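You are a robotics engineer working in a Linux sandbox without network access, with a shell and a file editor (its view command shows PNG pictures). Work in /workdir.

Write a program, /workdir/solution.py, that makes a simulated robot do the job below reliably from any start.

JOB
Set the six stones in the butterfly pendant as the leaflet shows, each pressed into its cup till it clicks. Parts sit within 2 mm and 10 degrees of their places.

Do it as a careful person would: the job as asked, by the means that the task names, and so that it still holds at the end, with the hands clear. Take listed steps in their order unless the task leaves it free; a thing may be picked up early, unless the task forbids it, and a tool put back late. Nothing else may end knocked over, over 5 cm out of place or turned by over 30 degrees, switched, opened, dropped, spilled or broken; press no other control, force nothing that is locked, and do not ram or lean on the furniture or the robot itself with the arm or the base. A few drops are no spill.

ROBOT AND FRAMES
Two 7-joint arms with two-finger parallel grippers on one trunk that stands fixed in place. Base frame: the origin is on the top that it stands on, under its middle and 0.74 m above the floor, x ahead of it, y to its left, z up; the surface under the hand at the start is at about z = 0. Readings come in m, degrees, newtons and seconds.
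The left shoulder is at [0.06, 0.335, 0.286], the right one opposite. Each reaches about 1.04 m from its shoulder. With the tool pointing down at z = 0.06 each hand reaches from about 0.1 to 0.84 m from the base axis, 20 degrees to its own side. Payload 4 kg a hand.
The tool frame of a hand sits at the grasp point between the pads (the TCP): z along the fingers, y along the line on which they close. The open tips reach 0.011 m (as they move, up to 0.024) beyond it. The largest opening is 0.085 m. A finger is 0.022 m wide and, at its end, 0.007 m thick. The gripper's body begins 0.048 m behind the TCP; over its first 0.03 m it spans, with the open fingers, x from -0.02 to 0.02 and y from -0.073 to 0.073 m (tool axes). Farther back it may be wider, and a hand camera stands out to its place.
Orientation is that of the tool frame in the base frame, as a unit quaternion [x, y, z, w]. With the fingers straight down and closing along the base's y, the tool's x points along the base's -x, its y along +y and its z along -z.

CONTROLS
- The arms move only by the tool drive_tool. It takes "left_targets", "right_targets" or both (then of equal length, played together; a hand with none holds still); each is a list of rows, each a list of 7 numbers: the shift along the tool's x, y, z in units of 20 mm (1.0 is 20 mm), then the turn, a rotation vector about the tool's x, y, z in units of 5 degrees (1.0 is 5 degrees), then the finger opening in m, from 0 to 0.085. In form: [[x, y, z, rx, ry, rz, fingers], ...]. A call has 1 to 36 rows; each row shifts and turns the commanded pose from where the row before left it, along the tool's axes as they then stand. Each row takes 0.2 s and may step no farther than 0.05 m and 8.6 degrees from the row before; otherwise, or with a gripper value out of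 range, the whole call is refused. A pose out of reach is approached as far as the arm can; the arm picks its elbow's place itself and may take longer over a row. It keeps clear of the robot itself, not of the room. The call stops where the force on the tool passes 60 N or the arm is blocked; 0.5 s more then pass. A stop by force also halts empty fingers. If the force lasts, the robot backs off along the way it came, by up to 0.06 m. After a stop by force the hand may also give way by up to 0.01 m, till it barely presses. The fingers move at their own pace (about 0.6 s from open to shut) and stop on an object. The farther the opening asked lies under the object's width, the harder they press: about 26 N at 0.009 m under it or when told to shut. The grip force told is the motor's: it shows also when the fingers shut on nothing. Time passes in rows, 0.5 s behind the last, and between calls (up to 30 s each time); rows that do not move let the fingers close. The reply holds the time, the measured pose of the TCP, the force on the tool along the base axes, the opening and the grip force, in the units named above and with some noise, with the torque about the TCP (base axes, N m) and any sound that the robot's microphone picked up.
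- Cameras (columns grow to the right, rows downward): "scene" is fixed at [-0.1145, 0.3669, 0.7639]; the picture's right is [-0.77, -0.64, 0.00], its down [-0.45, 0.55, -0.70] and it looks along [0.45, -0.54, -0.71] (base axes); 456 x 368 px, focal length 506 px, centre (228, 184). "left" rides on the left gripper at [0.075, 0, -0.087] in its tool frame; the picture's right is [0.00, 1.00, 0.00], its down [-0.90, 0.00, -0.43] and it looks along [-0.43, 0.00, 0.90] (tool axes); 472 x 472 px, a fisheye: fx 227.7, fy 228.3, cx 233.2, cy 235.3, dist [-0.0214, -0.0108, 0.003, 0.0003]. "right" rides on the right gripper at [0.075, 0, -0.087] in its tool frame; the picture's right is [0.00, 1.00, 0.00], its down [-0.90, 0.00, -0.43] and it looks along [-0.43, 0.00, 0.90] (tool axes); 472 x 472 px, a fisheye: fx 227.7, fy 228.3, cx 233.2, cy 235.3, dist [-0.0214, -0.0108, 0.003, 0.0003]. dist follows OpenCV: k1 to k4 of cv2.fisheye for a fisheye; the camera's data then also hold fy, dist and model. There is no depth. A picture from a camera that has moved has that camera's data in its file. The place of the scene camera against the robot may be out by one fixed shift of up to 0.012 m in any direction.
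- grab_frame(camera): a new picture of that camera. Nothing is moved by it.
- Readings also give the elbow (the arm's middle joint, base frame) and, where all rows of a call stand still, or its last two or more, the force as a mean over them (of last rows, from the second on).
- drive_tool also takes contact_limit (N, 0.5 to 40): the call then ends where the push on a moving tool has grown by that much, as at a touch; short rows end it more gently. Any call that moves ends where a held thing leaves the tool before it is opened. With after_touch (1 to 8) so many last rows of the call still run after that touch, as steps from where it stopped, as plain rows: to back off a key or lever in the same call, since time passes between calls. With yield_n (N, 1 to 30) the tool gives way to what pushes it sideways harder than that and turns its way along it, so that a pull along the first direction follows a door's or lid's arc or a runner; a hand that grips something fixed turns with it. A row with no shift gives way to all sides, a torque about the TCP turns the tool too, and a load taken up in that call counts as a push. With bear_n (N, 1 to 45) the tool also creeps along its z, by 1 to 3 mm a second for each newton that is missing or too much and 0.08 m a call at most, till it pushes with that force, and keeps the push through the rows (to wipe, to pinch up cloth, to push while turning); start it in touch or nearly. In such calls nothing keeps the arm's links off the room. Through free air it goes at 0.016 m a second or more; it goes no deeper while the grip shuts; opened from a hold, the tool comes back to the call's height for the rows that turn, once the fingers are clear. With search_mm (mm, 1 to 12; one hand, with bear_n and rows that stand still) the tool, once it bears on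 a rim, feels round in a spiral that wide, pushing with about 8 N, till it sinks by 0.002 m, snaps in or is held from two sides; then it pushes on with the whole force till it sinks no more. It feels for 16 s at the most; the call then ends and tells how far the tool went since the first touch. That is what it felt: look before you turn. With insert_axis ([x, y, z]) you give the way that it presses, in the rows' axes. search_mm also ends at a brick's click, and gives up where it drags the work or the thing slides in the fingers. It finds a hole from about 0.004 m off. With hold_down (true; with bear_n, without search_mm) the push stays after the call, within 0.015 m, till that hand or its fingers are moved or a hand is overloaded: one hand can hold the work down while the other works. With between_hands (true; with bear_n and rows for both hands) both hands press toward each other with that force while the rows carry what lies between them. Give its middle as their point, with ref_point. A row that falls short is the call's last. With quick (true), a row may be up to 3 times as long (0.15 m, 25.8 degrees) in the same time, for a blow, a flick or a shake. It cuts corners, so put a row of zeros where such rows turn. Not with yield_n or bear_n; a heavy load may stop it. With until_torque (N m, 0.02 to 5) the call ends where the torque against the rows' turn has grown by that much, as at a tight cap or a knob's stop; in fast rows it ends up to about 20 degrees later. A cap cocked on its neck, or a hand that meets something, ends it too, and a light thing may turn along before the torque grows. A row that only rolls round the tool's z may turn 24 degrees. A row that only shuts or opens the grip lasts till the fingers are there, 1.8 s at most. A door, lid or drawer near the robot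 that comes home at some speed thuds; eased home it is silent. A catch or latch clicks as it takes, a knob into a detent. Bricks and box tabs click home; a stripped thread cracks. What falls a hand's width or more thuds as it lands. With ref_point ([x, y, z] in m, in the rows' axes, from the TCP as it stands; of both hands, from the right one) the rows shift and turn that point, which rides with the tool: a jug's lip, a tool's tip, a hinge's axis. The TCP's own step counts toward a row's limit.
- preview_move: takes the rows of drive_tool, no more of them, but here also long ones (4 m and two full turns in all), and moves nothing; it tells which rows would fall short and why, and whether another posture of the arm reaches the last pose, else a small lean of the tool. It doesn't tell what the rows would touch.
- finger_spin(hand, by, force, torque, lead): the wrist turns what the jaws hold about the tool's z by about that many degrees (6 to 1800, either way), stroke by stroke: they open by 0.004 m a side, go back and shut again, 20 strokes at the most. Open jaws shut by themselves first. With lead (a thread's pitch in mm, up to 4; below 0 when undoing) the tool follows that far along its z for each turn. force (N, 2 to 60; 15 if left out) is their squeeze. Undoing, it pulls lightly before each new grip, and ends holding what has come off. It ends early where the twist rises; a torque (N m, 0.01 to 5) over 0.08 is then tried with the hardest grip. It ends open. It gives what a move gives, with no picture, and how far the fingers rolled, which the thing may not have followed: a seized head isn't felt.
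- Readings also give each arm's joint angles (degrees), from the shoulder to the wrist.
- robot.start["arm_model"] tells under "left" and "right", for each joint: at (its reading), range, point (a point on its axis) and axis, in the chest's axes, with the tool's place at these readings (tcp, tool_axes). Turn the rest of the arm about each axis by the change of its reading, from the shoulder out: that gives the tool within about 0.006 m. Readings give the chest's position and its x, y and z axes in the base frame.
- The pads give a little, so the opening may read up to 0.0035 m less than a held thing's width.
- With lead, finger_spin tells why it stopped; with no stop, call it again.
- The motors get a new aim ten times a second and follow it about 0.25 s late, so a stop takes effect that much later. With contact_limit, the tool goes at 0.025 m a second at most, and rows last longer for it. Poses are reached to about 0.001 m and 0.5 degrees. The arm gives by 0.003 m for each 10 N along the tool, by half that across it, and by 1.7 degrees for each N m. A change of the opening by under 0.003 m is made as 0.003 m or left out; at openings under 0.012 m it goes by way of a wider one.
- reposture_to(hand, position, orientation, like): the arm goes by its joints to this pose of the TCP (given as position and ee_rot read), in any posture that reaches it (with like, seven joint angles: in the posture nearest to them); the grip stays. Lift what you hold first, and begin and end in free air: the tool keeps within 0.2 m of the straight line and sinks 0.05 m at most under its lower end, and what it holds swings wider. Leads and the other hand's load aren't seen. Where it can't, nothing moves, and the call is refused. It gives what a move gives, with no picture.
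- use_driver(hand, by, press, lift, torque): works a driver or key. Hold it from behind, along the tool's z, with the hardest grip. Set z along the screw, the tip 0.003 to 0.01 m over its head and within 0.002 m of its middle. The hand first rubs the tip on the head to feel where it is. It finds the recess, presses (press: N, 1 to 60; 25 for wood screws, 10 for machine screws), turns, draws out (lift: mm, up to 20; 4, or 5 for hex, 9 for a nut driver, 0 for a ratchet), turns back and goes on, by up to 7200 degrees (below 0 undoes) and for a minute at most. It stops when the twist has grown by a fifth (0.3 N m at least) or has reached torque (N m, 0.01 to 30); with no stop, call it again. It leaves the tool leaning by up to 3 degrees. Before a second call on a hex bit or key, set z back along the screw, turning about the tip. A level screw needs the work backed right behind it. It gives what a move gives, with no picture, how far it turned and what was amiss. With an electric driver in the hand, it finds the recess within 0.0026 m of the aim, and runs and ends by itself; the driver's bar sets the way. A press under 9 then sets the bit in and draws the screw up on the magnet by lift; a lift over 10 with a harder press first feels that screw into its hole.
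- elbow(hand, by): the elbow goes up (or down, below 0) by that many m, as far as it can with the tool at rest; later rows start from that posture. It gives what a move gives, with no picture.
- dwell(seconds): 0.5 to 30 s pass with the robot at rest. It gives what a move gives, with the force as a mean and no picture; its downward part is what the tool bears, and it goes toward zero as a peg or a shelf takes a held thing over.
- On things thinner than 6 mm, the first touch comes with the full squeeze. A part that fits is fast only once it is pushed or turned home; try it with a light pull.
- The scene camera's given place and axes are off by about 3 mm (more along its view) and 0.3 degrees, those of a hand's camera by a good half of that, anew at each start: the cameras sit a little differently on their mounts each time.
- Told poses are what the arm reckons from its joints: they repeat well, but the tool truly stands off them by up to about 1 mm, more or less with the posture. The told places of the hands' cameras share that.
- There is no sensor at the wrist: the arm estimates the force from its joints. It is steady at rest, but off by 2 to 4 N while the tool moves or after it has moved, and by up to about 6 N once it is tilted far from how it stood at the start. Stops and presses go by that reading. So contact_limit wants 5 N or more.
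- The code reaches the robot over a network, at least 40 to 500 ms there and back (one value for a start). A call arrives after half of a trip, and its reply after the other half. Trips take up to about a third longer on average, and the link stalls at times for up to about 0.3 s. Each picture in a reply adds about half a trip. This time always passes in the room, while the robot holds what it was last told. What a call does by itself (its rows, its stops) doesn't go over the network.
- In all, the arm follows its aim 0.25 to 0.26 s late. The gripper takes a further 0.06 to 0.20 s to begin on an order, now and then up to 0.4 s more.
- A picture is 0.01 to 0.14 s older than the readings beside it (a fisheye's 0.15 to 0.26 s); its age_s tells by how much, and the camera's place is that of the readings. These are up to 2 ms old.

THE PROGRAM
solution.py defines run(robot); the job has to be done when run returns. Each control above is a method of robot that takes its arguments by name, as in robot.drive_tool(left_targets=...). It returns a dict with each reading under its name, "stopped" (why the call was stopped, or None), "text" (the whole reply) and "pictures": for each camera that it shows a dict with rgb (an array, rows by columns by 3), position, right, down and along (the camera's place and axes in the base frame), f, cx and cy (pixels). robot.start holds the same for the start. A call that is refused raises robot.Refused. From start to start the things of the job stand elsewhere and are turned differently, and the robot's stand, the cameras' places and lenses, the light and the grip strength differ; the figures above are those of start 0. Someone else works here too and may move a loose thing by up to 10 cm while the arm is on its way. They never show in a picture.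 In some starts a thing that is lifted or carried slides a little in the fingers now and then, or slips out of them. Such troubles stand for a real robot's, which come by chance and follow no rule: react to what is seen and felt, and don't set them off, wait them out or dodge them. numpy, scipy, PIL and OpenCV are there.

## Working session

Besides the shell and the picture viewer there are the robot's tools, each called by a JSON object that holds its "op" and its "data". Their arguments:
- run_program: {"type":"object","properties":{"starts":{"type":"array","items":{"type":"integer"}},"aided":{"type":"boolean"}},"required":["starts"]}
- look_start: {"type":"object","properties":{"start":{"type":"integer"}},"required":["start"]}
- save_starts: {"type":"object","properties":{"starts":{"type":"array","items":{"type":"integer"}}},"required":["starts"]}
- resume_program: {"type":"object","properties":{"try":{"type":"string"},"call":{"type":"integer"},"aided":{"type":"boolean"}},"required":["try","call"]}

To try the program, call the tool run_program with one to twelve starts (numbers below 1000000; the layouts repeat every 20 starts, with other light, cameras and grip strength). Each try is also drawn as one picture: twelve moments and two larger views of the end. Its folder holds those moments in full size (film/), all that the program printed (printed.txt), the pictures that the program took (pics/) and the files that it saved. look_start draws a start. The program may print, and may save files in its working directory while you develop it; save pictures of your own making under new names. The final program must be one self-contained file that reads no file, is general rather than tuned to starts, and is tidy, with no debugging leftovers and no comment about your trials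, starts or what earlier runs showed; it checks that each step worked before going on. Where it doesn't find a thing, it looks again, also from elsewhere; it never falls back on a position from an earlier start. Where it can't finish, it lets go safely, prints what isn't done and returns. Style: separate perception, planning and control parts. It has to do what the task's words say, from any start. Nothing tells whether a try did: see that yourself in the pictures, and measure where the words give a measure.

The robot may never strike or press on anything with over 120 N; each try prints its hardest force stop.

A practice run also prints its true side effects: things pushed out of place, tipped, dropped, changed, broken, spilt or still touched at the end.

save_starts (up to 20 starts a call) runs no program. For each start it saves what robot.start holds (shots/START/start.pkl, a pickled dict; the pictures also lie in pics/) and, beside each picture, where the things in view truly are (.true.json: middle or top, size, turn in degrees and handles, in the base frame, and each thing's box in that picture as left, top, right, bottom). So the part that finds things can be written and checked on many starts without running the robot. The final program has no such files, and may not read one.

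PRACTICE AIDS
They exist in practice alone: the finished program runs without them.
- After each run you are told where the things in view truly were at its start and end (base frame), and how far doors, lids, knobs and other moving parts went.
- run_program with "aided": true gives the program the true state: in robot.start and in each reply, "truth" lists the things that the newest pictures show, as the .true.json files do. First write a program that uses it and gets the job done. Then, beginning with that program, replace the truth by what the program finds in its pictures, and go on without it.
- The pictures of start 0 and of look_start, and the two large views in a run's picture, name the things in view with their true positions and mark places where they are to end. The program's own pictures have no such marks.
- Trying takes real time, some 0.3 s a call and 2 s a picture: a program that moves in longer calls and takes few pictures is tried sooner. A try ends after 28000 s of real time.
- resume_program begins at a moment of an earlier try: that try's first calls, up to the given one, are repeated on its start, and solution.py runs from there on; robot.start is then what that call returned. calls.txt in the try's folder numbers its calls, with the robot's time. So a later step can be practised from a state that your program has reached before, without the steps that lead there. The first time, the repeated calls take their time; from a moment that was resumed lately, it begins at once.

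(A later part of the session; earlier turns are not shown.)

```bash
cd /workdir && cat src/c_plan0.py src/c_plan1.py
```

```text
# ======================================================================================
# Planning
# ======================================================================================

HOVER = 0.04                         # the last stretch down to a stone or a cup is straight and by feel
MOST_ROLL = 172                      # of the last joint, either way


def shoulder(hand):
    return np.array([0.06, 0.33 * SIDE[hand], 0.286])


def wrist_of(pose):
    return pose[..., :3] - WRIST_TO_TCP * pose_axes(pose)[..., 2]


def elbow_of(bench, hand, wrist):
    """Where the elbow is kept: as high as it can be, but swung inward and down where it nears the rack."""
    span = wrist - shoulder(hand)
    length = np.clip(np.linalg.norm(span, axis=-1, keepdims=True), 0.15, UPPER_ARM + FOREARM - 1e-4)
    along = unit(span)
    foot = (UPPER_ARM ** 2 - FOREARM ** 2 + length ** 2) / (2 * length)
    middle = shoulder(hand) + along * foot
    upward = unit(UP - along * along[..., 2:]) * np.sqrt(np.maximum(UPPER_ARM ** 2 - foot ** 2, 0))
    swing = np.radians(60) * np.clip((0.12 - bench.rack_distance(middle + upward)[..., None]) / 0.07, 0, 1)
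    return middle + upward * np.cos(swing) + SIDE[hand] * np.cross(along, upward) * np.sin(swing)


def angle_about(axis, start, end):
    return np.degrees(np.arctan2((np.cross(start, end) * axis).sum(-1), (start * end).sum(-1)))


def arm_joints(bench, hand, pose):
    """The joint angles for a pose. The last one follows the yaw, also beyond its two stops, which
    meet at 180 either way, where the camera faces the shoulder."""
    tool, wrist = pose_axes(pose), wrist_of(pose)
    elbow = elbow_of(bench, hand, wrist)
    links = [UP, unit(elbow - shoulder(hand)), unit(wrist - elbow), tool[..., 2]]
    upper, middle, lower = (unit(np.cross(inner, outer)) for inner, outer in zip(links, links[1:]))
    hinges = [np.array([0, 1, 0]), upper * np.sign((upper * middle).sum(-1, keepdims=True)), middle, lower,
              -tool[..., 1]]
    joints = np.zeros((*pose.shape[:-1], 7))
    joints[..., 0::2] = -SIDE[hand] * np.stack(list(map(angle_about, links, hinges, hinges[1:])), -1) * [1, -1, -1, -1]
    joints[..., 1::2] = np.stack(list(map(angle_about, hinges[1:], links, links[1:])), -1)
    roll = 180 - SIDE[hand] * (pose[..., 3] - heading(wrist - shoulder(hand)))
    joints[..., 6] = roll + wrapped(joints[..., 6] - roll)
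    return joints


def leeway(bench, hand, pose):
    """How far the arm keeps from each of its limits: 0 at the limit, 1 or more where it is at ease."""
    wrist, joints = wrist_of(pose), arm_joints(bench, hand, pose)
    span = np.linalg.norm(wrist - shoulder(hand), axis=-1)
    forearm = np.linspace(elbow_of(bench, hand, wrist), wrist, 6)
    return np.stack([(span - 0.256) / 0.034, (0.705 - span) / 0.01, (130 - np.abs(joints[..., 4])) / 60,
                     (109 - joints[..., 5]) / 14, (np.linalg.norm(forearm[..., :2], axis=-1).min(0) - 0.09) / 0.04,
                     (np.minimum(bench.rack_distance(forearm), bench.wall_distance(forearm)).min(0) - 0.08) / 0.01], -1)


def passing(bench, hand, poses):
    """The joints and tool axes on a way through poses: the tool is rolled back where it would pass its stop."""
    joints = arm_joints(bench, hand, poses)
    back = np.clip(joints[:, 6], -MOST_ROLL, MOST_ROLL) - joints[:, 6]
    joints[:, 6] += back
    return joints, pose_axes(poses) @ about_z(SIDE[hand] * back)


def clearance(bench, pose, opening, but=None, axes=None):
    """Least gap between the hand and the things; its bulky parts count as 3 mm larger."""
    centres, radii = hand_spheres(opening)
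    points = pose[..., None, :3] + centres @ np.swapaxes(pose_axes(pose) if axes is None else axes, -1, -2)
    return (bench.distance(points, but) - np.where(radii > 0, radii + 0.003, 0)).min(-1)


def effort(bench, arm, poses):
    """The cost of taking these poses: their strain, the turn and pitch to them, and their likeness to failed ones."""
    roll = wrapped(arm_joints(bench, arm.name, poses)[:, 6])
    room = np.column_stack([leeway(bench, arm.name, poses), (MOST_ROLL - 2 - np.abs(roll)) / 20])
    cost = np.where(room > 0, 1.5 * np.clip(1 - room, 0, None), np.inf).sum(-1)
    cost += np.abs(wrapped(poses[:, 3] - arm.aim[3])) / 200
    pitched = np.isfinite(cost) & (poses[:, 4] != 0)
    on_way = np.linspace(poses[pitched] * [1, 1, 1, 1, 0], poses[pitched], 3, endpoint=False)
    cost[pitched] += 2 * (leeway(bench, arm.name, on_way) < 0).any(-1).sum(0)
    for failed in arm.shunned:
        change = poses - failed
        apart = np.linalg.norm(change[..., :3], axis=-1) / 0.06 + np.hypot(wrapped(change[..., 3]), change[..., 4]) / 40
        cost += 6 * np.clip(1 - apart, 0, None)
    return cost


def stances(*choices):
    """Ways to look at a point: the tool's yaw and pitch; how far ahead of, beside and under the camera it lies."""
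    return np.array(list(product(*choices)), float)


SURVEY_STANCES = stances(range(-20, 21, 10), [0], [0.045], [0], [0.3])
SEARCH_STANCES = stances(range(0, 360, 20), (0, 20), (0.0, 0.05, 0.1), [0], (0.17, 0.2))
PENDANT_STANCES = stances(range(0, 360, 15), [0], [0.03], [0], [0.14])
CLOSE_STANCES = stances(range(0, 360, 15), (-25, 0, 20), (0.0, 0.03, 0.06), (-0.06, 0, 0.06), (0.09, 0.125, 0.16))


def plan_view(bench, arm, point, choices, eyes):
    """A pose that shows a point from close by and from another side than these eyes did, or None."""
    yaw, pitch, ahead, aside, height = choices.T
    forward = np.stack([np.cos(np.radians(yaw)), np.sin(np.radians(yaw)), 0 * yaw], -1)
    eye = point - forward * ahead[:, None] - np.cross(UP, forward) * aside[:, None] + UP * height[:, None]
    axes = tool_axes(yaw, pitch)
    poses = np.column_stack([eye - axes @ CAMERA_MOUNT, yaw, pitch])
    sight = np.einsum("nij,ni->nj", axes, unit(point - eye))
    forward_angle = np.degrees(np.arctan2(-sight[:, 0], sight[:, 2]))
    in_view = (sight @ [-0.43, 0, 0.9] > 0.66) & (forward_angle < np.where(aside == 0, 42, 22))
    cost = effort(bench, arm, poses) + np.linalg.norm(point - eye, axis=1) / 0.05
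    if eyes:
        likeness = (unit(eye - point) @ unit(np.array(eyes) - point).T).max(1)
        cost -= np.minimum(np.degrees(np.arccos(np.clip(likeness, -1, 1))), 50) / 12
    keep = in_view & np.isfinite(cost)
    poses, cost = poses[keep], cost[keep]
    keep = (clearance(bench, poses, WIDE_OPEN) > 0.012) & (clearance(bench, poses, 0.02) > 0.009)
    return poses[keep][cost[keep].argmin()] if keep.any() else None


def path_through(corners, step=0.03):
    """Evenly spaced poses from the first corner (left out) to the last; a degree counts as 4 mm."""
    legs = []
    for start, goal in zip(corners, corners[1:]):
        change = goal - start
        length = max(np.linalg.norm(change[:3]), 0.004 * np.hypot(change[3], change[4]))
        legs += list(np.linspace(start, goal, int(np.ceil(length / step - 1e-6)) + 1)[1:])
    return np.array(legs or corners[-1:])


def waypoints(bench, hand, corners):
    """Poses on the lines between corners, so near each other that moves by the joints keep to those lines."""
    poses = []
    for start, goal in zip(corners, corners[1:]):
        if np.abs(goal - start).max() > 1e-6:
            way = path_through([start, goal], 0.004)
            turned = np.abs(np.diff(arm_joints(bench, hand, np.array([start, *way]))[:, :6], axis=0)).max(1).cumsum()
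            marks = np.linspace(0, turned[-1], 2 + int(turned[-1] // 13))[1:-1]
            poses += [*way[np.unique(np.searchsorted(turned[:-2], marks))], goal]
    return np.array(poses or corners[-1:])


def plan_route(bench, arm, goal, opening):
    """The waypoints of a low way that stays in reach and leaves room for a stone under the fingers, or None.

    The tool turns about the vertical at one place only, and upright."""
    def room(poses):
        return clearance(bench, shifted(poses, -UP * 0.018), opening, axes=passing(bench, arm.name, poses)[1]).min()

    start, roll = arm.aim, arm_joints(bench, arm.name, goal)[6]
    goal = goal + [0, 0, 0, SIDE[arm.name] * (roll - wrapped(roll)), 0]
    least_leeway = np.minimum(leeway(bench, arm.name, start) - 0.05, -0.2)
    lifts = (0.0, 0.015, 0.03, 0.05, 0.08, 0.12, 0.17)
    hubs = [(bench.block.origin[0] + x, y * SIDE[arm.name], 0) for x, y in product((0.02, 0.07), (0.07, -0.05, 0.2))]
    for lift, (x, y, z) in chain(product(lifts, (start[:3], goal[:3], hubs[0])), product(lifts, hubs[1:])):
        level = min(start[2], goal[2]) + lift
        first, last = (shifted(pose, UP * max(level - pose[2], 0)) for pose in (start, goal))
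        least_room = min(0.006, room(np.array([first, last])) - 0.0005)
        corners = [start, first, *(np.array([x, y, max(z, level), yaw, 0]) for yaw in (start[3], goal[3])), last, goal]
        if (least_room > 0.0005 and (leeway(bench, arm.name, path_through(corners, 0.01)) > least_leeway).all()
                and room(path_through(corners[1:-1], 0.01)) >= least_room):
            return waypoints(bench, arm.name, corners)
    return None


SETTING_DEPTH = 0.0013               # of the finger tips under a stone's middle: they stay just over the cup's rim


@dataclass
class Grasp:
    """A tool pose that takes a stone, and the stone as the hand then holds it (in the tool frame)."""
    pose: np.ndarray
    held: Stone
    width: float
    skew: float                      # of the closing line from the nearest way that holds the stone still
    cost: float
    put_pitch: float = None          # at which to put it on the felt; None: it goes straight into a cup


def crowding(bench, poses, width, spare, but=None):
    """The cost of a tight place for fingers that go between this width and a spare opening."""
    def tight(gap):
        return np.where(gap > 0.001, (np.clip(0.004 - gap, 0, None) / 0.0015) ** 2, np.inf)

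    gap = np.minimum(clearance(bench, poses, width, but), clearance(bench, poses, width + spare, but))
    on_way = [clearance(bench, shifted(poses, UP * lift), width + spare, but) for lift in (0.003, HOVER)]
    return tight(gap) + tight(np.minimum(*on_way))


def pad_contacts(stone, way):
    """Where a pad touches a stone from a direction given in the stone's axes, from its middle."""
    rim = unit(way[:2] * stone.radii) * stone.radii * (abs(way[2]) < 0.95)
    heights = np.linspace(WALL_HEIGHT * (way[2] > 0.2), WALL_HEIGHT * (way[2] > -0.2), 5) - STONE_HEIGHT / 2
    return np.column_stack([np.tile(rim, (5, 1)), heights]) @ stone.axes.T


def list_grasps(bench, arm, stone, pitches, depths, most_skew):
    """The grasps that hold a stone well enough and clear all else."""
    pitch, along, depth = np.array(list(product(pitches, np.linspace(-0.0075, 0.0075, 7), depths))).T
    lined_up = heading(stone.axes.T[np.abs(stone.axes[2]) < 0.99])[:, None] + np.arange(0, 360, 90)
    grasps = []
    for yaw in np.unique(np.append(np.arange(0, 360, 10), lined_up).round(1) % 360):
        way = tool_axes(yaw, 0)[:, 1] @ stone.axes
        aligned = np.abs(way) if stone.oval else [np.hypot(*way[:2]), abs(way[2])]
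        skew = np.degrees(np.arccos(min(max(aligned), 1)))
        if skew > most_skew:
            continue
        width = float(stone_extent(stone.kind, way) + stone_extent(stone.kind, -way))
        axes = tool_axes(yaw, pitch)
        middle = np.column_stack([along, 0 * along, tip_reach(width) - depth])
        poses = np.column_stack([stone.centre - np.einsum("nij,nj->ni", axes, middle), 0 * pitch + yaw, pitch])
        contacts = np.array([pad_contacts(stone, side * way) @ axes + middle[:, None] for side in (-1, 1)])
        hold = np.minimum(PAD_HALF_WIDTH - np.abs(contacts[..., 0]), tip_reach(width) - contacts[..., 2]).max(2).min(0)
        cost = (effort(bench, arm, poses) + (np.clip(0.005 - hold, 0, None) / 0.0014) ** 2 + np.abs(along) / 0.006
                + np.abs(pitch) / 50 + min(skew / 4, 5) + 3 * (stone.oval and abs(way[0]) > 0.9))
        keep = (hold > 0.0024) & np.isfinite(cost)
        poses, cost = poses[keep], cost[keep] + crowding(bench, poses[keep], width, GRIP_SPARE, stone)
        grasps += [Grasp(pose, stone.seen_from(pose[:3], pose_axes(pose)), width, skew, value)
                   for pose, value in zip(poses, cost) if np.isfinite(value)]
    return sorted(grasps, key=attrgetter("cost"))


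def poses_placing(held, centres, yaws, pitch):
    """The tool poses that bring a held stone's middle to these places."""
    return np.column_stack([centres - tool_axes(yaws, pitch) @ held.centre, yaws, np.full(len(yaws), pitch)])


def poses_setting(bench, held, cup):
    """The tool poses in which a held stone rests in a cup, ready to be pressed."""
    lined_up = bench.pendant.yaw - heading(tool_axes(0, 0) @ held.axes[:, 0])
    yaws = lined_up + np.array([0, 180]) if held.oval else np.arange(0, 360, 5)
    return poses_placing(held, bench.stone_in_cup(cup).centre + UP * CLICK_TRAVEL, yaws, 0)


def rate_settings(bench, arm, grasp):
    """The tool poses in which a held stone rests in a cup that is due, and their costs."""
    poses = np.concatenate([poses_setting(bench, grasp.held, cup) for cup in bench.due_cups()])
    return poses, effort(bench, arm, poses) + crowding(bench, poses, grasp.width, RELEASE_SPARE)


def plan_setting(bench, arm, grasp):
    poses, cost = rate_settings(bench, arm, grasp)
    return poses[cost.argmin()] if np.isfinite(cost.min()) else None


def fall_height(grasps, pitches):
    """How far the finger tips keep the held stone off a level surface, for each grasp and pitch."""
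    up = tool_axes(0, pitches)[:, 2]
    middles, axes = np.array([grasp.held.centre for grasp in grasps]), np.array([grasp.held.axes for grasp in grasps])
    lowest_tip = tip_reach(np.array([[grasp.width] for grasp in grasps])) * up[:, 2] - PAD_HALF_WIDTH * np.abs(up[:, 0])
    return np.clip(middles @ up.T - lowest_tip + 0.0015 - stone_extent(grasps[0].held.kind, -up @ axes), 0, None)


def plan_staging(bench, arm, grasp, pitch):
    """The tool pose that puts a held stone on a free part of the felt at this pitch, or None."""
    held, up = grasp.held, tool_axes(0, pitch)[2]
    height = stone_extent(held.kind, -up @ held.axes) + fall_height([grasp], np.array([pitch]))[0, 0]
    x, y, yaw = np.array(list(product((-0.055, 0, 0.055), (-0.17, -0.135, -0.1, 0.1, 0.135, 0.17),
                                      range(0, 360, 15)))).T
    centres = bench.board.to_base(np.column_stack([x, y, 0 * x + BOARD_TOP + height]))
    poses = poses_placing(held, centres, yaw, pitch)
    room = np.min([np.ones(len(poses))] + [stone.distance(centres) for stone in bench.loose], axis=0)
    cost = (effort(bench, arm, poses) + np.linalg.norm(poses[:, :2] - arm.aim[:2], axis=1) / 0.2
            + np.clip(0.06 - room, 0, None) / 0.01 + np.abs(x) / 0.1)
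    keep = (room > 0.03) & np.isfinite(cost)
    poses, cost = poses[keep], cost[keep]
    keep = clearance(bench, shifted(poses, UP * 0.004), grasp.width + GRIP_SPARE) > 0.005
    return poses[keep][cost[keep].argmin()] if keep.any() else None


def plan_righting(bench, arm, stone, grasps):
    """The best of these grasps for moving a stone to the open felt, with the pitch that leaves it there
    on its foot; failing that on its side if it was upside down, or else as it was."""
    pitches = np.arange(-40, 73, 4)
    up = tool_axes(0, pitches)[:, 2] @ np.array([grasp.held.axes for grasp in grasps])
    tilt = np.degrees(np.arccos(np.clip(up[..., 2], -1, 1)))
    foot = 1 / np.maximum(np.linalg.norm(unit(up[..., :2]) / stone.radii, axis=-1), 1 / stone.radii[0])
    safe_tilt = np.degrees(np.arctan2(foot, STONE_HEIGHT / 2)) - 18
    pick_pitch, skew, cost = np.array([[grasp.pose[4], grasp.skew, grasp.cost] for grasp in grasps]).T[..., None]
    outcome = np.where(np.abs(pitches - pick_pitch) < 1, 25, np.inf)
    outcome = np.where((skew < 12) & (np.abs(tilt - 90) < 8) & (stone.tilt > 110), 8 + np.abs(tilt - 90) / 2, outcome)
    outcome = np.where((skew < 12) & (tilt < safe_tilt), 3 * (tilt / safe_tilt) ** 2, outcome)
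    cost = cost + outcome + (fall_height(grasps, pitches) / 0.002) ** 2 + (pitches / 55) ** 2
    bench = replace(bench, loose=[other for other in bench.loose if other is not stone])
    while np.isfinite(cost.min()):
        row, column = np.unravel_index(cost.argmin(), cost.shape)
        if plan_staging(bench, arm, grasps[row], pitches[column]) is not None:
            return replace(grasps[row], cost=cost[row, column], put_pitch=pitches[column])
        cost[:, column] = np.inf
    return None


def plan_pick(bench, arm, stone):
    """The best grasp for bringing a stone a step nearer to its cup, or None."""
    on_felt = abs(stone.base - BOARD_TOP) < 0.001
    if stone.tilt < 3 and (on_felt or stone.base < 0.001 and stone.kind != "pearl"):
        best_at_offset = {}
        for grasp in list_grasps(bench, arm, stone, [0], [SETTING_DEPTH], 0.5):
            if grasp.width < 2 * stone.radii[1] + 0.001 and grasp.cost < 9:
                best_at_offset.setdefault(round(grasp.held.centre[0], 4), grasp)
        others = replace(bench, loose=[other for other in bench.loose if other is not stone])
        options = [replace(grasp, cost=grasp.cost + rate_settings(others, arm, grasp)[1].min())
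                   for grasp in best_at_offset.values()]
        if options:
            best = min(options, key=attrgetter("cost"))
            return best if np.isfinite(best.cost) else None
    for most_skew in (12, 90):
        grasps = list_grasps(bench, arm, stone, np.arange(-40, 41, 8), np.arange(-0.002, 0.0101, 0.0015), most_skew)
        best = plan_righting(bench, arm, stone, grasps) if grasps else None
        if best:
            return replace(best, cost=best.cost + 8)
    return None
```

```bash
cd /workdir && cat src/d_ctrl.py src/e_job.py
```

```text
# ======================================================================================
# Control
# ======================================================================================

TOUCH, HELD_PRESS, TIP_PRESS = 8, 18, 55     # newtons


class Setback(Exception):
    """A step did not go as planned; the job looks again and goes on."""


class Hand(Arm):
    """One arm with its gripper and camera. It keeps track of the pose that it was told to take."""

    def __init__(self, robot, name):
        super().__init__(name, np.zeros(5))
        self.robot, self.reading = robot, robot.start
        self.opening = self.width
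        self.clicks, self.mount, self.grasp = 0, None, None
        self.aim[3] = heading(self.position - shoulder(name)) + SIDE[name] * (180 - self.read("joint angles")[6])
        self.resume_from_here()

    def read(self, what):
        return self.reading[f"{self.name}_{what}"]

    @property
    def position(self):
        return np.array(self.read("position"))

    @property
    def axes(self):
        return Rotation.from_quat(self.read("ee_rot")).as_matrix()

    @property
    def width(self):
        return min(self.read("width"), WIDE_OPEN)

    @property
    def loaded(self):
        return self.opening == 0 and self.width > 0.005

    def resume_from_here(self):
        axes = self.aim_axes = self.axes
        yaw = self.aim[3] + wrapped(heading(axes[:, 1]) - 90 - self.aim[3])
        self.aim = np.array([*self.position, yaw, np.degrees(np.arctan2(axes[2, 0], -axes[2, 2]))])

    def call(self, control, **arguments):
        try:
            reply = getattr(self.robot, control)(**arguments)
        except self.robot.Refused as refusal:
            raise Setback(f"{control} was refused: {refusal}") from refusal
        heard = [line for line in reply["text"].splitlines() if line.startswith("heard")]
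        self.clicks += any("snap" in line or "click" in line for line in heard)
        if f"{self.name}_position" in reply:
            self.reading = reply
        return reply

    def drive(self, goal, **options):
        """Go a short way in a straight line; returns why the move was stopped, or None."""
        rows = []
        position, axes = self.aim[:3], self.aim_axes
        goal = np.array([*goal[:3], self.aim[3] + wrapped(goal[3] - self.aim[3]), goal[4]])
        for pose in path_through([self.aim, goal]):
            turn = Rotation.from_matrix(axes.T @ pose_axes(pose)).as_rotvec(degrees=True)
            rows.append([float(v) for v in (*(axes.T @ (pose[:3] - position) / 0.02), *(turn / 5), self.opening)])
            position, axes = pose[:3], pose_axes(pose)
        stopped = self.call("drive_tool", **{f"{self.name}_targets": rows}, **options)["stopped"]
        self.aim, self.aim_axes = goal, axes
        if stopped:
            self.resume_from_here()
        return stopped

    def check_arrival(self, stopped):
        miss = np.linalg.norm(self.position - self.aim[:3])
        twist = np.degrees(Rotation.from_matrix(self.axes.T @ self.aim_axes).magnitude())
        if stopped or miss > 0.006 or twist > 3:
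            self.resume_from_here()
            raise Setback(f"the {self.name} hand didn't arrive ({stopped or 'it fell short'})")

    def draw_back(self, bench):
        """From wherever the hand is at first, bring it out from under the rack and raise its elbow."""
        x, y, z = self.aim[:3]
        self.check_arrival(self.drive([min(x, bench.parking(self.name)[0]), y, min(z, 0.25), self.aim[3], 0]))
        sag = elbow_of(bench, self.name, wrist_of(self.aim))[2] - self.read("elbow")[2]
        if sag > 0.01:
            self.call("elbow", hand=self.name, by=float(min(sag + 0.02, 0.3)))

    def travel(self, bench, goal, above=0.0):
        """Go to a pose, or to this far above it, clear of all things; False if there is no way.

        It goes by the joints, since the elbow would swing far out under drive_tool."""
        route = plan_route(bench, self, shifted(goal, UP * above), self.width)
        self.shunned.append(goal)
        if route is None:
            return False
        for pose, joints, axes in zip(route, *passing(bench, self.name, route)):
            reply = self.call("reposture_to", hand=self.name, position=pose[:3].tolist(), like=joints.tolist(),
                              orientation=Rotation.from_matrix(axes).as_quat().tolist())
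            self.aim, self.aim_axes = pose, axes
            self.check_arrival(reply["stopped"])
        self.shunned.pop()
        return True

    def rise(self, height=HOVER):
        self.check_arrival(self.drive(shifted(self.aim, UP * height)))

    def lower(self, pose):
        """Go straight to a pose by feel; returns how far above it the tool stays."""
        self.drive(pose, contact_limit=TOUCH)
        return self.position[2] - pose[2]

    def set_opening(self, opening):
        self.opening = float(np.clip(opening, 0, WIDE_OPEN))
        self.drive(self.aim)

    def look(self):
        self.call("dwell", seconds=0.5)
        picture = self.call("grab_frame", camera=self.name)["pictures"][self.name]
        view = View(picture, self.position, self.axes, self.width)
        return view if self.mount is None else view.remount(self.mount)

    def pick(self, grasp, stone):
        """From above a stone: take it and lift it."""
        if self.lower(grasp.pose) > 0.0015:
            self.rise()
            self.shunned.append(grasp.pose)
            raise Setback(f"the fingers met something on their way down to the {stone.kind} stone")
        held = stone.seen_from(self.position, self.aim_axes)
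        held.centre[1] = 0
        self.set_opening(0)
        self.grasp = replace(grasp, held=held)
        self.rise()
        if not self.loaded:
            raise Setback(f"the fingers came up without the {stone.kind} stone")

    def release(self, spare):
        self.set_opening(self.width + spare)
        self.grasp = None
        self.rise()

    def enter(self, pose):
        """From above a cup: lower the held stone into it. False if it meets the rim, or nothing."""
        goal = pose
        for _ in range(3):
            self.lower(shifted(goal, UP * 0.005))
            goal = shifted(goal, 0.7 * (pose[:3] - self.position) * [1, 1, 0])
            height = self.lower(shifted(goal, -UP * 0.002)) - 0.002
            if height < 0.0014:
                return height > -0.0016
        return False

    def press(self, force):
        """Push down in small steps till it clicks, the force is reached or the tool sinks; then ease off."""
        clicks, top = self.clicks, self.position[2]
        for _ in range(30):
            if self.clicks > clicks or self.read("force")[2] > force or top - self.position[2] > 0.002:
                break
            if self.drive(shifted(self.aim, -UP * 0.0015)):
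                break
        self.drive(shifted(self.aim, UP * (self.position[2] - self.aim[2])))


# ======================================================================================
# The job
# ======================================================================================

class Job:
    """Looks, takes the leaflet's next stone one step nearer to its cup, and looks again."""

    def __init__(self, robot):
        self.robot = robot
        self.hands = {name: Hand(robot, name) for name in SIDE}
        self.hand, self.bench = self.hands["right"], None
        self.surveyed, self.vacant = False, []

    def run(self):
        tries = Counter()
        while not (self.bench and not self.bench.due_cups()):
            done = len(self.bench.filled) if self.bench else 0
            tries[done] += 1
            if tries[done] > 20:
                break
            try:
                self.advance()
            except Setback as setback:
                print(f"Looking again: {setback}.")
                self.surveyed = False
        self.finish()

    def advance(self):
        if self.bench is None:
            self.find_board()
        if self.bench.idle is None:
            self.park(self.hands[OTHER[self.hand.name]])
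        if self.hand.loaded:
            self.put_down(self.hand.grasp.put_pitch or 0)
        if not self.surveyed:
            self.survey()
        stone = self.choose_stone()
        if plan_view(self.bench, self.hand, stone.centre, CLOSE_STANCES, []) is None:
            return self.change_hands()
        stone, views = self.examine(stone)
        for cup in self.bench.due_cups():
            if stone.tilt < 10 and np.linalg.norm(stone.centre - self.bench.stone_in_cup(cup).centre) < 0.0025:
                return self.press_home(cup)
        grasp = self.approach(stone)
        if grasp is None:
            return self.change_hands()
        self.take(stone, grasp, views)
        if self.hand.grasp.put_pitch is None:
            return self.set_stone()
        return self.put_down(self.hand.grasp.put_pitch)

    def finish(self):
        """Let go of what is held, clear the hand away and tell what isn't done."""
        with suppress(Setback):
            if self.hand.loaded:
                self.hand.lower(shifted(self.hand.aim, -UP * self.hand.aim[2]))
                self.hand.release(RELEASE_SPARE)
            if self.bench:
                self.park(self.hand)
        missing = [kind for cup, (kind, _) in enumerate(CUPS) if not self.bench or cup not in self.bench.filled]
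        print(f"Not set: {', '.join(missing)}." if missing else "All six stones are set.")

    # ---- Getting about ----

    def reach(self, plan, above=0.0):
        """Travel to the pose that a plan gives; where the arm can't take it, plan anew."""
        for _ in range(8):
            pose = plan()
            if pose is None:
                break
            if self.hand.travel(self.bench, pose, above):
                return pose
        raise Setback(f"the {self.hand.name} hand found no way")

    def park(self, hand):
        self.bench.idle = None if self.bench.idle == hand.name else self.bench.idle
        if not hand.travel(self.bench, self.bench.parking(hand.name)):
            raise Setback(f"the {hand.name} hand found no way to its parking place")
        self.bench.idle = hand.name

    def change_hands(self):
        self.park(self.hand)
        self.hand, self.surveyed = self.hands[OTHER[self.hand.name]], False

    def other_hand_is_better(self, stone, grasp):
        if grasp and grasp.put_pitch is None and grasp.cost < 5:
            return False
        other = plan_pick(replace(self.bench, idle=self.hand.name), self.hands[OTHER[self.hand.name]], stone)
        if not grasp and not other:
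            raise Setback(f"neither hand can take the {stone.kind} stone")
        return not grasp or bool(other) and other.cost < grasp.cost - 3

    # ---- Looking ----

    def look_at(self, point, choices, count=1):
        views = []
        for _ in range(count):
            self.reach(lambda: plan_view(self.bench, self.hand, point, choices, [view.eye for view in views]))
            if self.hand.opening < WIDE_OPEN:
                self.hand.set_opening(WIDE_OPEN)
            views.append(self.hand.look())
        return views

    def find_board(self):
        """Find the board from where the hands are; if it doesn't show, shift them towards their shoulders."""
        views = [View(self.hand.call("grab_frame", camera="scene")["pictures"]["scene"])]
        middle = find_felt(views + [hand.look() for hand in self.hands.values()])
        if middle is None:
            for hand in self.hands.values():
                hand.drive(shifted(hand.aim, ([0.28, 0.25 * SIDE[hand.name], 0.28] - hand.aim[:3]) / 3))
            raise Setback("the board isn't in sight")
        bench = Bench(Place(middle, 0.0), Place(middle + [0.13, 0, 0], 0.0))
        for hand in self.hands.values():
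            hand.draw_back(bench)
        self.bench = bench

    def survey(self):
        """Look over the whole board: where the block, the leaflet and the loose stones are."""
        bench = self.bench
        views = [view for side in np.array([-1, 1]) * -SIDE[self.hand.name]
                 for view in self.look_at(bench.block.origin + [0, 0.13 * side, 0], SURVEY_STANCES)]
        middle = find_felt(views)
        block = find_block(views, bench.block.origin if middle is None else middle)
        leaflet = block and find_leaflet(views, block)
        if not leaflet:
            raise Setback("the board and the leaflet don't show clearly")
        bench.block, bench.leaflet = block, leaflet
        self.inspect_pendant(views)
        self.note_stones(views, bench.block.origin, 0.45)
        self.surveyed = True

    def inspect_pendant(self, far_views=()):
        """Measure the pendant's place. A hand's first look also measures how its camera sits."""
        bench, hand = self.bench, self.hand
        first = hand.mount is None
        views = self.look_at(bench.block.origin + UP * RIM_TOP, PENDANT_STANCES, 3 if first else 2)
        fit = fit_block([*views, *far_views], bench.block, np.append(CAMERA_MOUNT, np.zeros(3)) if first else None)
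        if fit is None:
            raise Setback("the block isn't where it was")
        bench.block, hand.mount = fit[0], fit[1] if first else hand.mount
        play, match = fit_pendant(views, bench.block, bench.filled)
        if match < 0.1:
            raise Setback("the pendant doesn't show on its block")
        bench.play = play
        return views

    def note_stones(self, views, middle, reach):
        """Replace what is known of the loose stones near a point by what these views show."""
        bench = self.bench
        found = spot_stones([view.blank_fixtures(bench) for view in views], bench, middle, reach)
        bench.loose = found + [stone for stone in bench.loose if np.linalg.norm(stone.centre - middle) > reach
                               and all(other.distance(stone.centre) > 0.002 for other in found)]
        return found

    def search(self, kind):
        """Look all round the board from closer by, till a stone of this kind shows."""
        for ahead, aside in ((0, 0), (0.1, 0.1), (0.08, 0.28), (-0.08, 0.28), (-0.12, 0.1),
                             (-0.12, -0.1), (-0.08, -0.28), (0.08, -0.28), (0.1, -0.1)):
            point = self.bench.block.origin + [ahead, aside, 0]
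            with suppress(Setback):
                found = self.note_stones(self.look_at(point, SEARCH_STANCES, 2), point, 0.14)
                if any(stone.kind == kind for stone in found):
                    return

    def choose_stone(self):
        """The loose stone for the step that is due, the handiest first."""
        kind = CUPS[self.bench.due_cups()[0]][0]

        def candidates():
            return [stone for stone in self.bench.loose if stone.kind == kind
                    and all(np.linalg.norm(stone.centre - place) > 0.01 for place in self.vacant)]

        if not candidates():
            self.vacant.clear()
            self.search(kind)
        if not candidates():
            raise Setback(f"no {kind} stone is in sight")
        return min(candidates(), key=lambda stone: np.linalg.norm(stone.centre - self.hand.position)
                   - self.bench.on_block(stone.centre))

    def examine(self, stone):
        """A stone as it shows from three sides, and those views."""
        views = self.look_at(stone.centre, CLOSE_STANCES, 3)
        found = [other for other in self.note_stones(views, stone.centre, 0.045) if other.kind == stone.kind]
        if not found:
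            self.vacant.append(stone.centre)
            raise Setback(f"the {stone.kind} stone isn't where it was")
        return min(found, key=lambda other: np.linalg.norm(other.centre - stone.centre)), views

    # ---- Handling ----

    def approach(self, stone):
        """Go above a stone, ready for the best grasp; None if the other hand has a better one."""
        hand = self.hand
        for _ in range(5):
            grasp = plan_pick(self.bench, hand, stone)
            if self.other_hand_is_better(stone, grasp):
                return None
            hand.set_opening(grasp.width + GRIP_SPARE)
            if hand.travel(self.bench, grasp.pose, HOVER):
                return grasp
        raise Setback(f"the {hand.name} hand found no way to the {stone.kind} stone")

    def take(self, stone, grasp, views):
        hand = self.hand
        last = hand.look().blank_fixtures(self.bench)
        _, seen = refine_stone([*views, last], self.bench, stone, [0.0003, 0.0003, 0, 0, 0, 0], 0.001, 3)
        hand.pick(replace(grasp, pose=shifted(grasp.pose, seen.centre - stone.centre)), seen)
        self.bench.loose = [other for other in self.bench.loose if other is not stone]
        if grasp.put_pitch is None and not -0.0015 < hand.width - grasp.width < 0.001:
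            raise Setback(f"the {stone.kind} stone sits askew in the fingers")

    def put_down(self, pitch):
        """Put the held stone on a free part of the felt."""
        hand, held = self.hand, self.hand.grasp.held
        if plan_staging(self.bench, hand, hand.grasp, pitch) is None:
            pitch = hand.grasp.pose[4]
        pose = self.reach(lambda: plan_staging(self.bench, hand, hand.grasp, pitch), HOVER)
        if hand.lower(pose) > 0.008:
            hand.rise()
            hand.shunned.append(pose)
            raise Setback("something is in the way on the felt")
        hand.release(GRIP_SPARE)
        self.bench.loose.append(held.carried_to(pose[:3], pose_axes(pose)))

    def set_stone(self):
        """Carry the held stone to its cup and press it in."""
        bench, hand = self.bench, self.hand
        pose = self.reach(lambda: plan_setting(bench, hand, hand.grasp), HOVER)
        fit = fit_block([hand.look()], bench.block)
        if fit is None:
            raise Setback("the block isn't where it was")
        bench.block = fit[0]
        cup = min(bench.due_cups(), key=lambda cup: np.linalg.norm(bench.stone_in_cup(cup).centre - pose[:3]))
        pose = min(poses_setting(bench, hand.grasp.held, cup), key=lambda other: abs(wrapped(other[3] - pose[3])))
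        clicks = hand.clicks
        if not hand.enter(pose) or not hand.loaded:
            hand.rise()
            raise Setback(f"the {CUPS[cup][0]} stone didn't go into its cup")
        if hand.clicks == clicks:
            hand.press(HELD_PRESS)
        hand.release(RELEASE_SPARE)
        if hand.clicks == clicks:
            return self.press_home(cup)
        return self.confirm(cup)

    def press_home(self, cup):
        """Press a stone that rests in its cup with the closed finger tips."""
        hand, stone = self.hand, self.bench.stone_in_cup(cup)
        poses = np.array([[*stone.centre + UP * (STONE_HEIGHT / 2 + CLICK_TRAVEL + tip_reach(0)), yaw, 0]
                          for yaw in range(0, 360, 15)])
        pose = self.reach(lambda: poses[effort(self.bench, hand, poses).argmin()], HOVER)
        hand.set_opening(0)
        clicks = hand.clicks
        if abs(hand.lower(shifted(pose, -UP * 0.003)) - 0.003) < 0.002:
            hand.press(TIP_PRESS)
        hand.rise()
        if hand.clicks == clicks:
            raise Setback(f"the {stone.kind} stone didn't click")
        self.confirm(cup)

    def confirm(self, cup):
        """Count a stone that has clicked as set, and check that it shows in its cup."""
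        bench = self.bench
        bench.filled.append(cup)
        bench.loose = [stone for stone in bench.loose if bench.stone_in_cup(cup).distance(stone.centre) > 0]
        self.inspect_pendant()


def run(robot):
    Job(robot).run()
```

```bash
cd /workdir && cat src/dev.py src/x1.py src/x2.py lab.py snaps.py ed.py; ls; ls runs
```

```text
import pickle, time
VERBOSE = False
SAVE = True
TRUTH = {}
def r1(v, k=1000): return np.round(np.asarray(v, float) * k, 1).tolist()
LOG = open('log.txt', 'w')
def log(*a, show=False):
    print(*a, file=LOG, flush=True)
    if show or VERBOSE: print(*a)
def wrap(cls, name):
    def deco(f):
        old = getattr(cls, name)
        setattr(cls, name, lambda self, *a, **k: f(old, self, *a, **k))
    return deco
N = [0, 'x', 0.0]
@wrap(Hand, 'call')
def _(old, h, control, **k):
    r = old(h, control, **k)
    N[2] = r.get('t', N[2])
    ex = [l for l in r['text'].split('\n') if not l.startswith(('t:', 'left_', 'right_', 'chest')) and 'joints allow' not in l and l != 'taken']
    if control == 'grab_frame':
        N[0] += 1
        if SAVE and k['camera'] != 'scene':
            d = dict(r); d['last'] = {a: b for a, b in h.reading.items() if a != 'pictures'}; d['mount'] = h.mount
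            b = JOB[0].bench
            if b: d['bench'] = dict(block=(b.block.origin, b.block.yaw), leaflet=(b.leaflet.origin, b.leaflet.yaw), play=(b.play.origin, b.play.yaw), filled=list(b.filled), idle=b.idle, loose=[(s.kind, s.centre, s.axes) for s in b.loose])
            pickle.dump(d, open(f'snap_{N[0]:03d}_{N[1]}_{h.name}.pkl', 'wb'))
        TRUTH['last'] = r.get('truth') or []
        log(f'  snap {N[0]} {N[1]}')
    elif control == 'preview_move':
        if 'short' in r['text']: log('  preview:', r['text'][:300])
    elif control != 'dwell' or ex:
        log(f"  t{r['t']:.0f} {control[:5]} {h.name[0]} p{r1(h.position)} w{h.read('width')*1000:.1f} g{h.read('finger_force'):.0f} F{h.read('force')} j{np.round(h.read('joint angles')).astype(int).tolist()} e{np.round(h.read('elbow'),2).tolist()}", *ex)
        b = JOB[0].bench
        if b:
            e = np.array(h.read('elbow')); g = min(b.rack_distance(e), b.wall_distance(e)); dv = np.linalg.norm(e - elbow_of(b, h.name, wrist_of(np.array([*h.position, *(k['_p'][3:] if '_p' in k else h.aim[3:])]))))
            if g < GAP[0]: GAP[:] = g, r['t']
        if any('leant' in l or 'hit' in l or 'touch' in l and 'contact' not in l for l in ex): log('TOUCHED', r['t'], ex[0][:80], show=True)
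    return r
JOB = []; GAP = [1, 0]
@wrap(Job, 'run')
def _(old, j):
    JOB.append(j); t0 = time.process_time(); old(j); log(f'end t={N[2]:.0f} cpu={time.process_time()-t0:.0f} elbow gap {GAP[0]:.3f}@{GAP[1]:.0f}', show=True)
for _n in ('survey', 'inspect_pendant', 'search', 'examine', 'approach', 'take', 'put_down', 'set_stone', 'press_home', 'change_hands'):
    def _f(old, j, *a, _n=_n, **k):
        N[1] = _n.split('_')[0] + (a[0].kind if _n in ('examine', 'take') else '')
        log(f'== {_n} t={N[2]:.0f}', show=_n in ('search', 'press_home', 'change_hands'))
        if _n == 'take':
            s, g = a[:2]
            log(f'take {s.kind} {j.hand.name[0]} at {r1(s.centre)} tilt {s.tilt:.0f} yaw/pitch {r1(g.pose[3:],1)} put {g.put_pitch} along {g.held.centre[0]*1e3:.1f} skew {g.skew:.0f} cost {g.cost:.1f}', show=g.put_pitch is not None)
        try: return old(j, *a, **k)
        except Setback as e: log('SETBACK', _n, e); raise
    wrap(Job, _n)(_f)
@wrap(Job, 'note_stones')
def _(old, j, views, middle, reach):
    spot_stones.log.clear(); R = old(j, views, middle, reach)
    log('spotted', [(s.kind, r1(s.centre), round(s.tilt)) for s in R], spot_stones.log)
    T = [t for t in TRUTH['last'] if 'stone' in t['name']]
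    if T: log('truth', [(t['name'][:4], t['centre'], t['tilt']) for t in T])
    return R
_refine = refine_stone
def refine_stone(views, bench, stone, steps, spacing, halvings):
    v, s = _refine(views, bench, stone, steps, spacing, halvings)
    if steps[0] == 0.0003 and halvings == 3 and N[1].startswith('take'):
        v1, s1 = _refine(views[-1:], bench, stone, steps, spacing, halvings)
        log('hover refit', stone.kind, 'all', round(v), r1((s.centre - stone.centre) @ views[-1].tool), 'single', round(v1), r1((s1.centre - stone.centre) @ views[-1].tool))
    return v, s
_fp = fit_pendant
def fit_pendant(*a):
    p, m = _fp(*a); log('pendant', r1(p.origin), round(p.yaw, 1), 'match', round(m, 2), 'block', r1(a[1].origin), round(a[1].yaw, 2)); return p, m
_fb = fit_block
def fit_block(views, block, mount=None):
    r = _fb(views, block, mount)
    log('block', len(views), r and (r1(r[0].origin - block.origin), round(r[0].yaw - block.yaw, 2)), getattr(fit_block, 'last', (0, 0, 0))[1:]); return r
RES = []
@wrap(Hand, 'enter')
def _(old, h, pose):
    marks = []; lower = h.lower
    def spy(p):
        r = lower(p); marks.append(r1((h.position - pose[:3]) @ pose_axes(pose) * [1, 1, -1])); return r
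    h.lower = spy
    try: ok = old(h, pose)
    finally: del h.lower
    log('enter', h.grasp.held.kind, f'w{h.width*1e3:.1f}', marks[1::2], ok, show=len(marks) > 2); RES.append(f'{h.grasp.held.kind[:3]}{marks[-1][2]}')
    return ok
@wrap(Hand, 'press')
def _(old, h, force):
    c = h.clicks; F = []; play = h.drive
    def spy(*a, **k):
        r = play(*a, **k); F.append(h.read('force')[2]); return r
    h.drive = spy
    try: old(h, force)
    finally: del h.drive
    log('press', F, h.clicks - c); RES.append(f"{max(F):.0f}N{'' if h.clicks > c else '!'}")
@wrap(Job, 'finish')
def _(old, j):
    old(j); log(*RES, show=True)

def joints_down(hand, pose):
    span = wrist_of(pose) - shoulder(hand); span[1] += 0.005 * SIDE[hand]
    L = np.linalg.norm(span)
    j4 = 180 - np.degrees(np.arccos((UPPER_ARM**2 + FOREARM**2 - L**2) / (2*UPPER_ARM*FOREARM)))
    j2 = np.degrees(np.arccos(span[2]/L) - np.arccos((UPPER_ARM**2 + L**2 - FOREARM**2) / (2*UPPER_ARM*L)))
    return [float(v) for v in (-SIDE[hand]*heading(span), j2, 0, j4, 0, 180-j2-j4, 180 - roll_from_stop(hand, pose))]
def run(robot):
    j = Job(robot); JOB.append(j); j.find_board(); j.park(j.hands['left'])
    h = j.hand; B = j.bench.block.origin
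    def rp(h, pose):
        pose = unwound(h.name, np.array(pose, float)); like = joints_down(h.name, pose); t0 = h.reading['t']
        r = h.call('reposture_to', hand=h.name, position=pose[:3].tolist(), orientation=Rotation.from_matrix(pose_axes(pose)).as_quat().tolist(), like=like)
        print('like', np.round(like).tolist(), 'got', h.read('joint angles'), 'err', r1(h.position - pose[:3]), round(np.degrees(Rotation.from_matrix(h.axes.T @ pose_axes(pose)).magnitude()), 2), 'dt', round(r['t'] - t0, 1), [l for l in r['text'].split('\n') if not l.startswith(('t:', 'left_', 'right_', 'chest'))])
        h.aim, h.aim_axes = pose, pose_axes(pose)
    print(h.read('joint angles')); h.raise_elbow(); print(h.read('joint angles'))
    rp(h, h.aim)
    rp(j.hands['left'], j.hands['left'].aim)
    h.follow(h.line_to([B[0], B[1], 0.1, h.aim[3], 0])); print(h.read('joint angles'))
    for yaw in (0, -150, -270, 10, 0):
        rp(h, [*h.aim[:3], yaw, 0])
    h.follow(h.line_to(shifted(h.aim, [0, 0, -0.02]))); print(h.read('joint angles'), r1(h.position - h.aim[:3]))
    rp(h, [B[0], B[1] - 0.1, 0.1, -100, 0])
    rp(h, [B[0], B[1] + 0.2, 0.1, -200, 0])
    h.follow(h.line_to([B[0], B[1] - 0.1, 0.1, h.aim[3], 0])); print(h.read('joint angles'))
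    for i in range(3):
        h.call('dwell', seconds=1); h.play(np.tile(h.aim, (10, 1))); print(h.read('joint angles'))

def run(robot):
    j = Job(robot); JOB.append(j); j.find_board(); j.park(j.hands['left']); j.bench.idle=None; j.park(j.hands['right'])
    for name, s in (('right', 1), ('left', -1)):
        h = j.hands[name]
        for p, z in (((0.14, -0.25*s, 0.62), (0.707, 0.707*s, 0)), ((0.14, -0.25*s, 0.75), (0.707, 0.707*s, 0)), ((0.14, -0.25*s, 0.55), (1, 0, 0))):
            z = unit(np.array(z, float)); x = -UP; y = np.cross(z, x)
            if p[2] > 0.7: x, y = -x, -y
            try:
                r = h.call('reposture_to', hand=name, position=list(p), orientation=Rotation.from_matrix(np.column_stack([x, y, z])).as_quat().tolist())
                print(h.read('joint angles'), h.read('elbow'), r['stopped']); N[1]='rack'; h.look()
            except Setback as e: print(e)
import glob,pickle,sys,os,time
from mont import mont
for _f in('a_model','b_perc','b_perc2','b_perc3','c_plan0','c_plan1'):
    if os.path.exists(f'/workdir/src/{_f}.py'): exec(compile(open(f'/workdir/src/{_f}.py').read(),_f,'exec'))
np.set_printoptions(precision=4,suppress=True,linewidth=200)
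def lv(f):
    d=pickle.load(open(f,'rb'));h,p=list(d['pictures'].items())[0];L=d['last']
    v=View(p,np.array(L[h+'_position']),Rotation.from_quat(L[h+'_ee_rot']).as_matrix(),min(L[h+'_width'],.085));v.truth=d.get('truth');v.name=f;v.hand=h;return v
def sv(n):
    s=pickle.load(open(f'shots/{n}/start.pkl','rb'))
    return [View(s['pictures']['scene'])]+[View(s['pictures'][h],np.array(s[h+'_position']),Rotation.from_quat(s[h+'_ee_rot']).as_matrix()) for h in('left','right')]
def show(v):
    o=np.zeros((*v.seen.shape,3))
    for k,c in dict(wood=(40,70,90),felt=(110,40,0),pale=(255,255,255),teal=(150,220,0),pink=(150,100,255),purple=(255,0,170)).items(): o+=np.clip(v.looks[k],0,1)[...,None]*c
    r=v.lens['rgb'][...,::-1].copy();cv2.drawContours(r,cv2.findContours(v.seen,cv2.RETR_LIST,cv2.CHAIN_APPROX_NONE)[0],-1,(0,255,0),1)
    return r,np.clip(o,0,255).astype(np.uint8)
def lb(f):
    d=pickle.load(open(f,'rb'));b=d['bench']
    return Bench(Place(*b['block']),Place(*b['leaflet']),Place(*b['play']),[Stone(*s) for s in b['loose']],b['filled'],b['idle'])
def lvm(f):
    v=lv(f);m=pickle.load(open(f,'rb'))['mount']
    return v if m is None else v.remount(m)
def aim_of(v,j7=None):
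    d=pickle.load(open(v.name,'rb'))['last'];a=v.tool
    y=heading(v.tcp-shoulder(v.hand))+SIDE[v.hand]*(180-d[v.hand+'_joint angles'][6])
    return np.array([*v.tcp,y+wrapped(heading(a[:,1])-90-y),np.degrees(np.arctan2(a[2,0],-a[2,2]))])
import sys,pickle,glob,cv2,numpy as np
from mont import mont
def load(f):
    d=pickle.load(open(f,'rb'))
    return list(d['pictures'].values())[0] if 'pictures' in d else d
if __name__=='__main__':
    out,cols,scale,crop=sys.argv[1],int(sys.argv[2]),float(sys.argv[3]),eval(sys.argv[4])
    ims=[]
    for f in sys.argv[5:]:
        im=load(f)['rgb'][...,::-1].copy()
        if crop: im=im[crop[1]:crop[3],crop[0]:crop[2]].copy()
        im=cv2.resize(im,None,fx=scale,fy=scale,interpolation=cv2.INTER_CUBIC)
        cv2.putText(im,f.split('/')[-1][5:-4],(3,14),0,0.5,(0,255,255),1)
        ims.append(im)
    mont(ims,cols,out)
def sub(f,a,b,n=1):
    s=open('/workdir/src/'+f).read(); assert s.count(a)>=1,(f,a); assert n==0 or s.count(a)==n,(f,a,s.count(a)); open('/workdir/src/'+f,'w').write(s.replace(a,b))
ba.py
ba2.py
base.py
build.py
cal.pkl
cal_left.pkl
cal_right.pkl
chroma.py
crops.py
ed.py
ex.py
geo.py
lab.py
mont.py
old
pics
runs
shots
snaps.py
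solution.py
src
start0
t1.py
t10.py
t11.py
t12.py
t13.py
t14.py
t15.py
t16.py
t17.py
t18.py
t19.py
t2.py
t20.py
t3.py
t4.py
t5.py
t6.py
t7.py
t8.py
t9.py
v
002_start4
003_start4
004_start3
005_start3
006_start3
007_start6
008_start13
008_start14
008_start15
008_start17
008_start18
008_start4
009_start3
010_start7
011_start3
011_start4
012_start13
012_start17
012_start18
012_start6
013_start13
014_start13
014_start18
```

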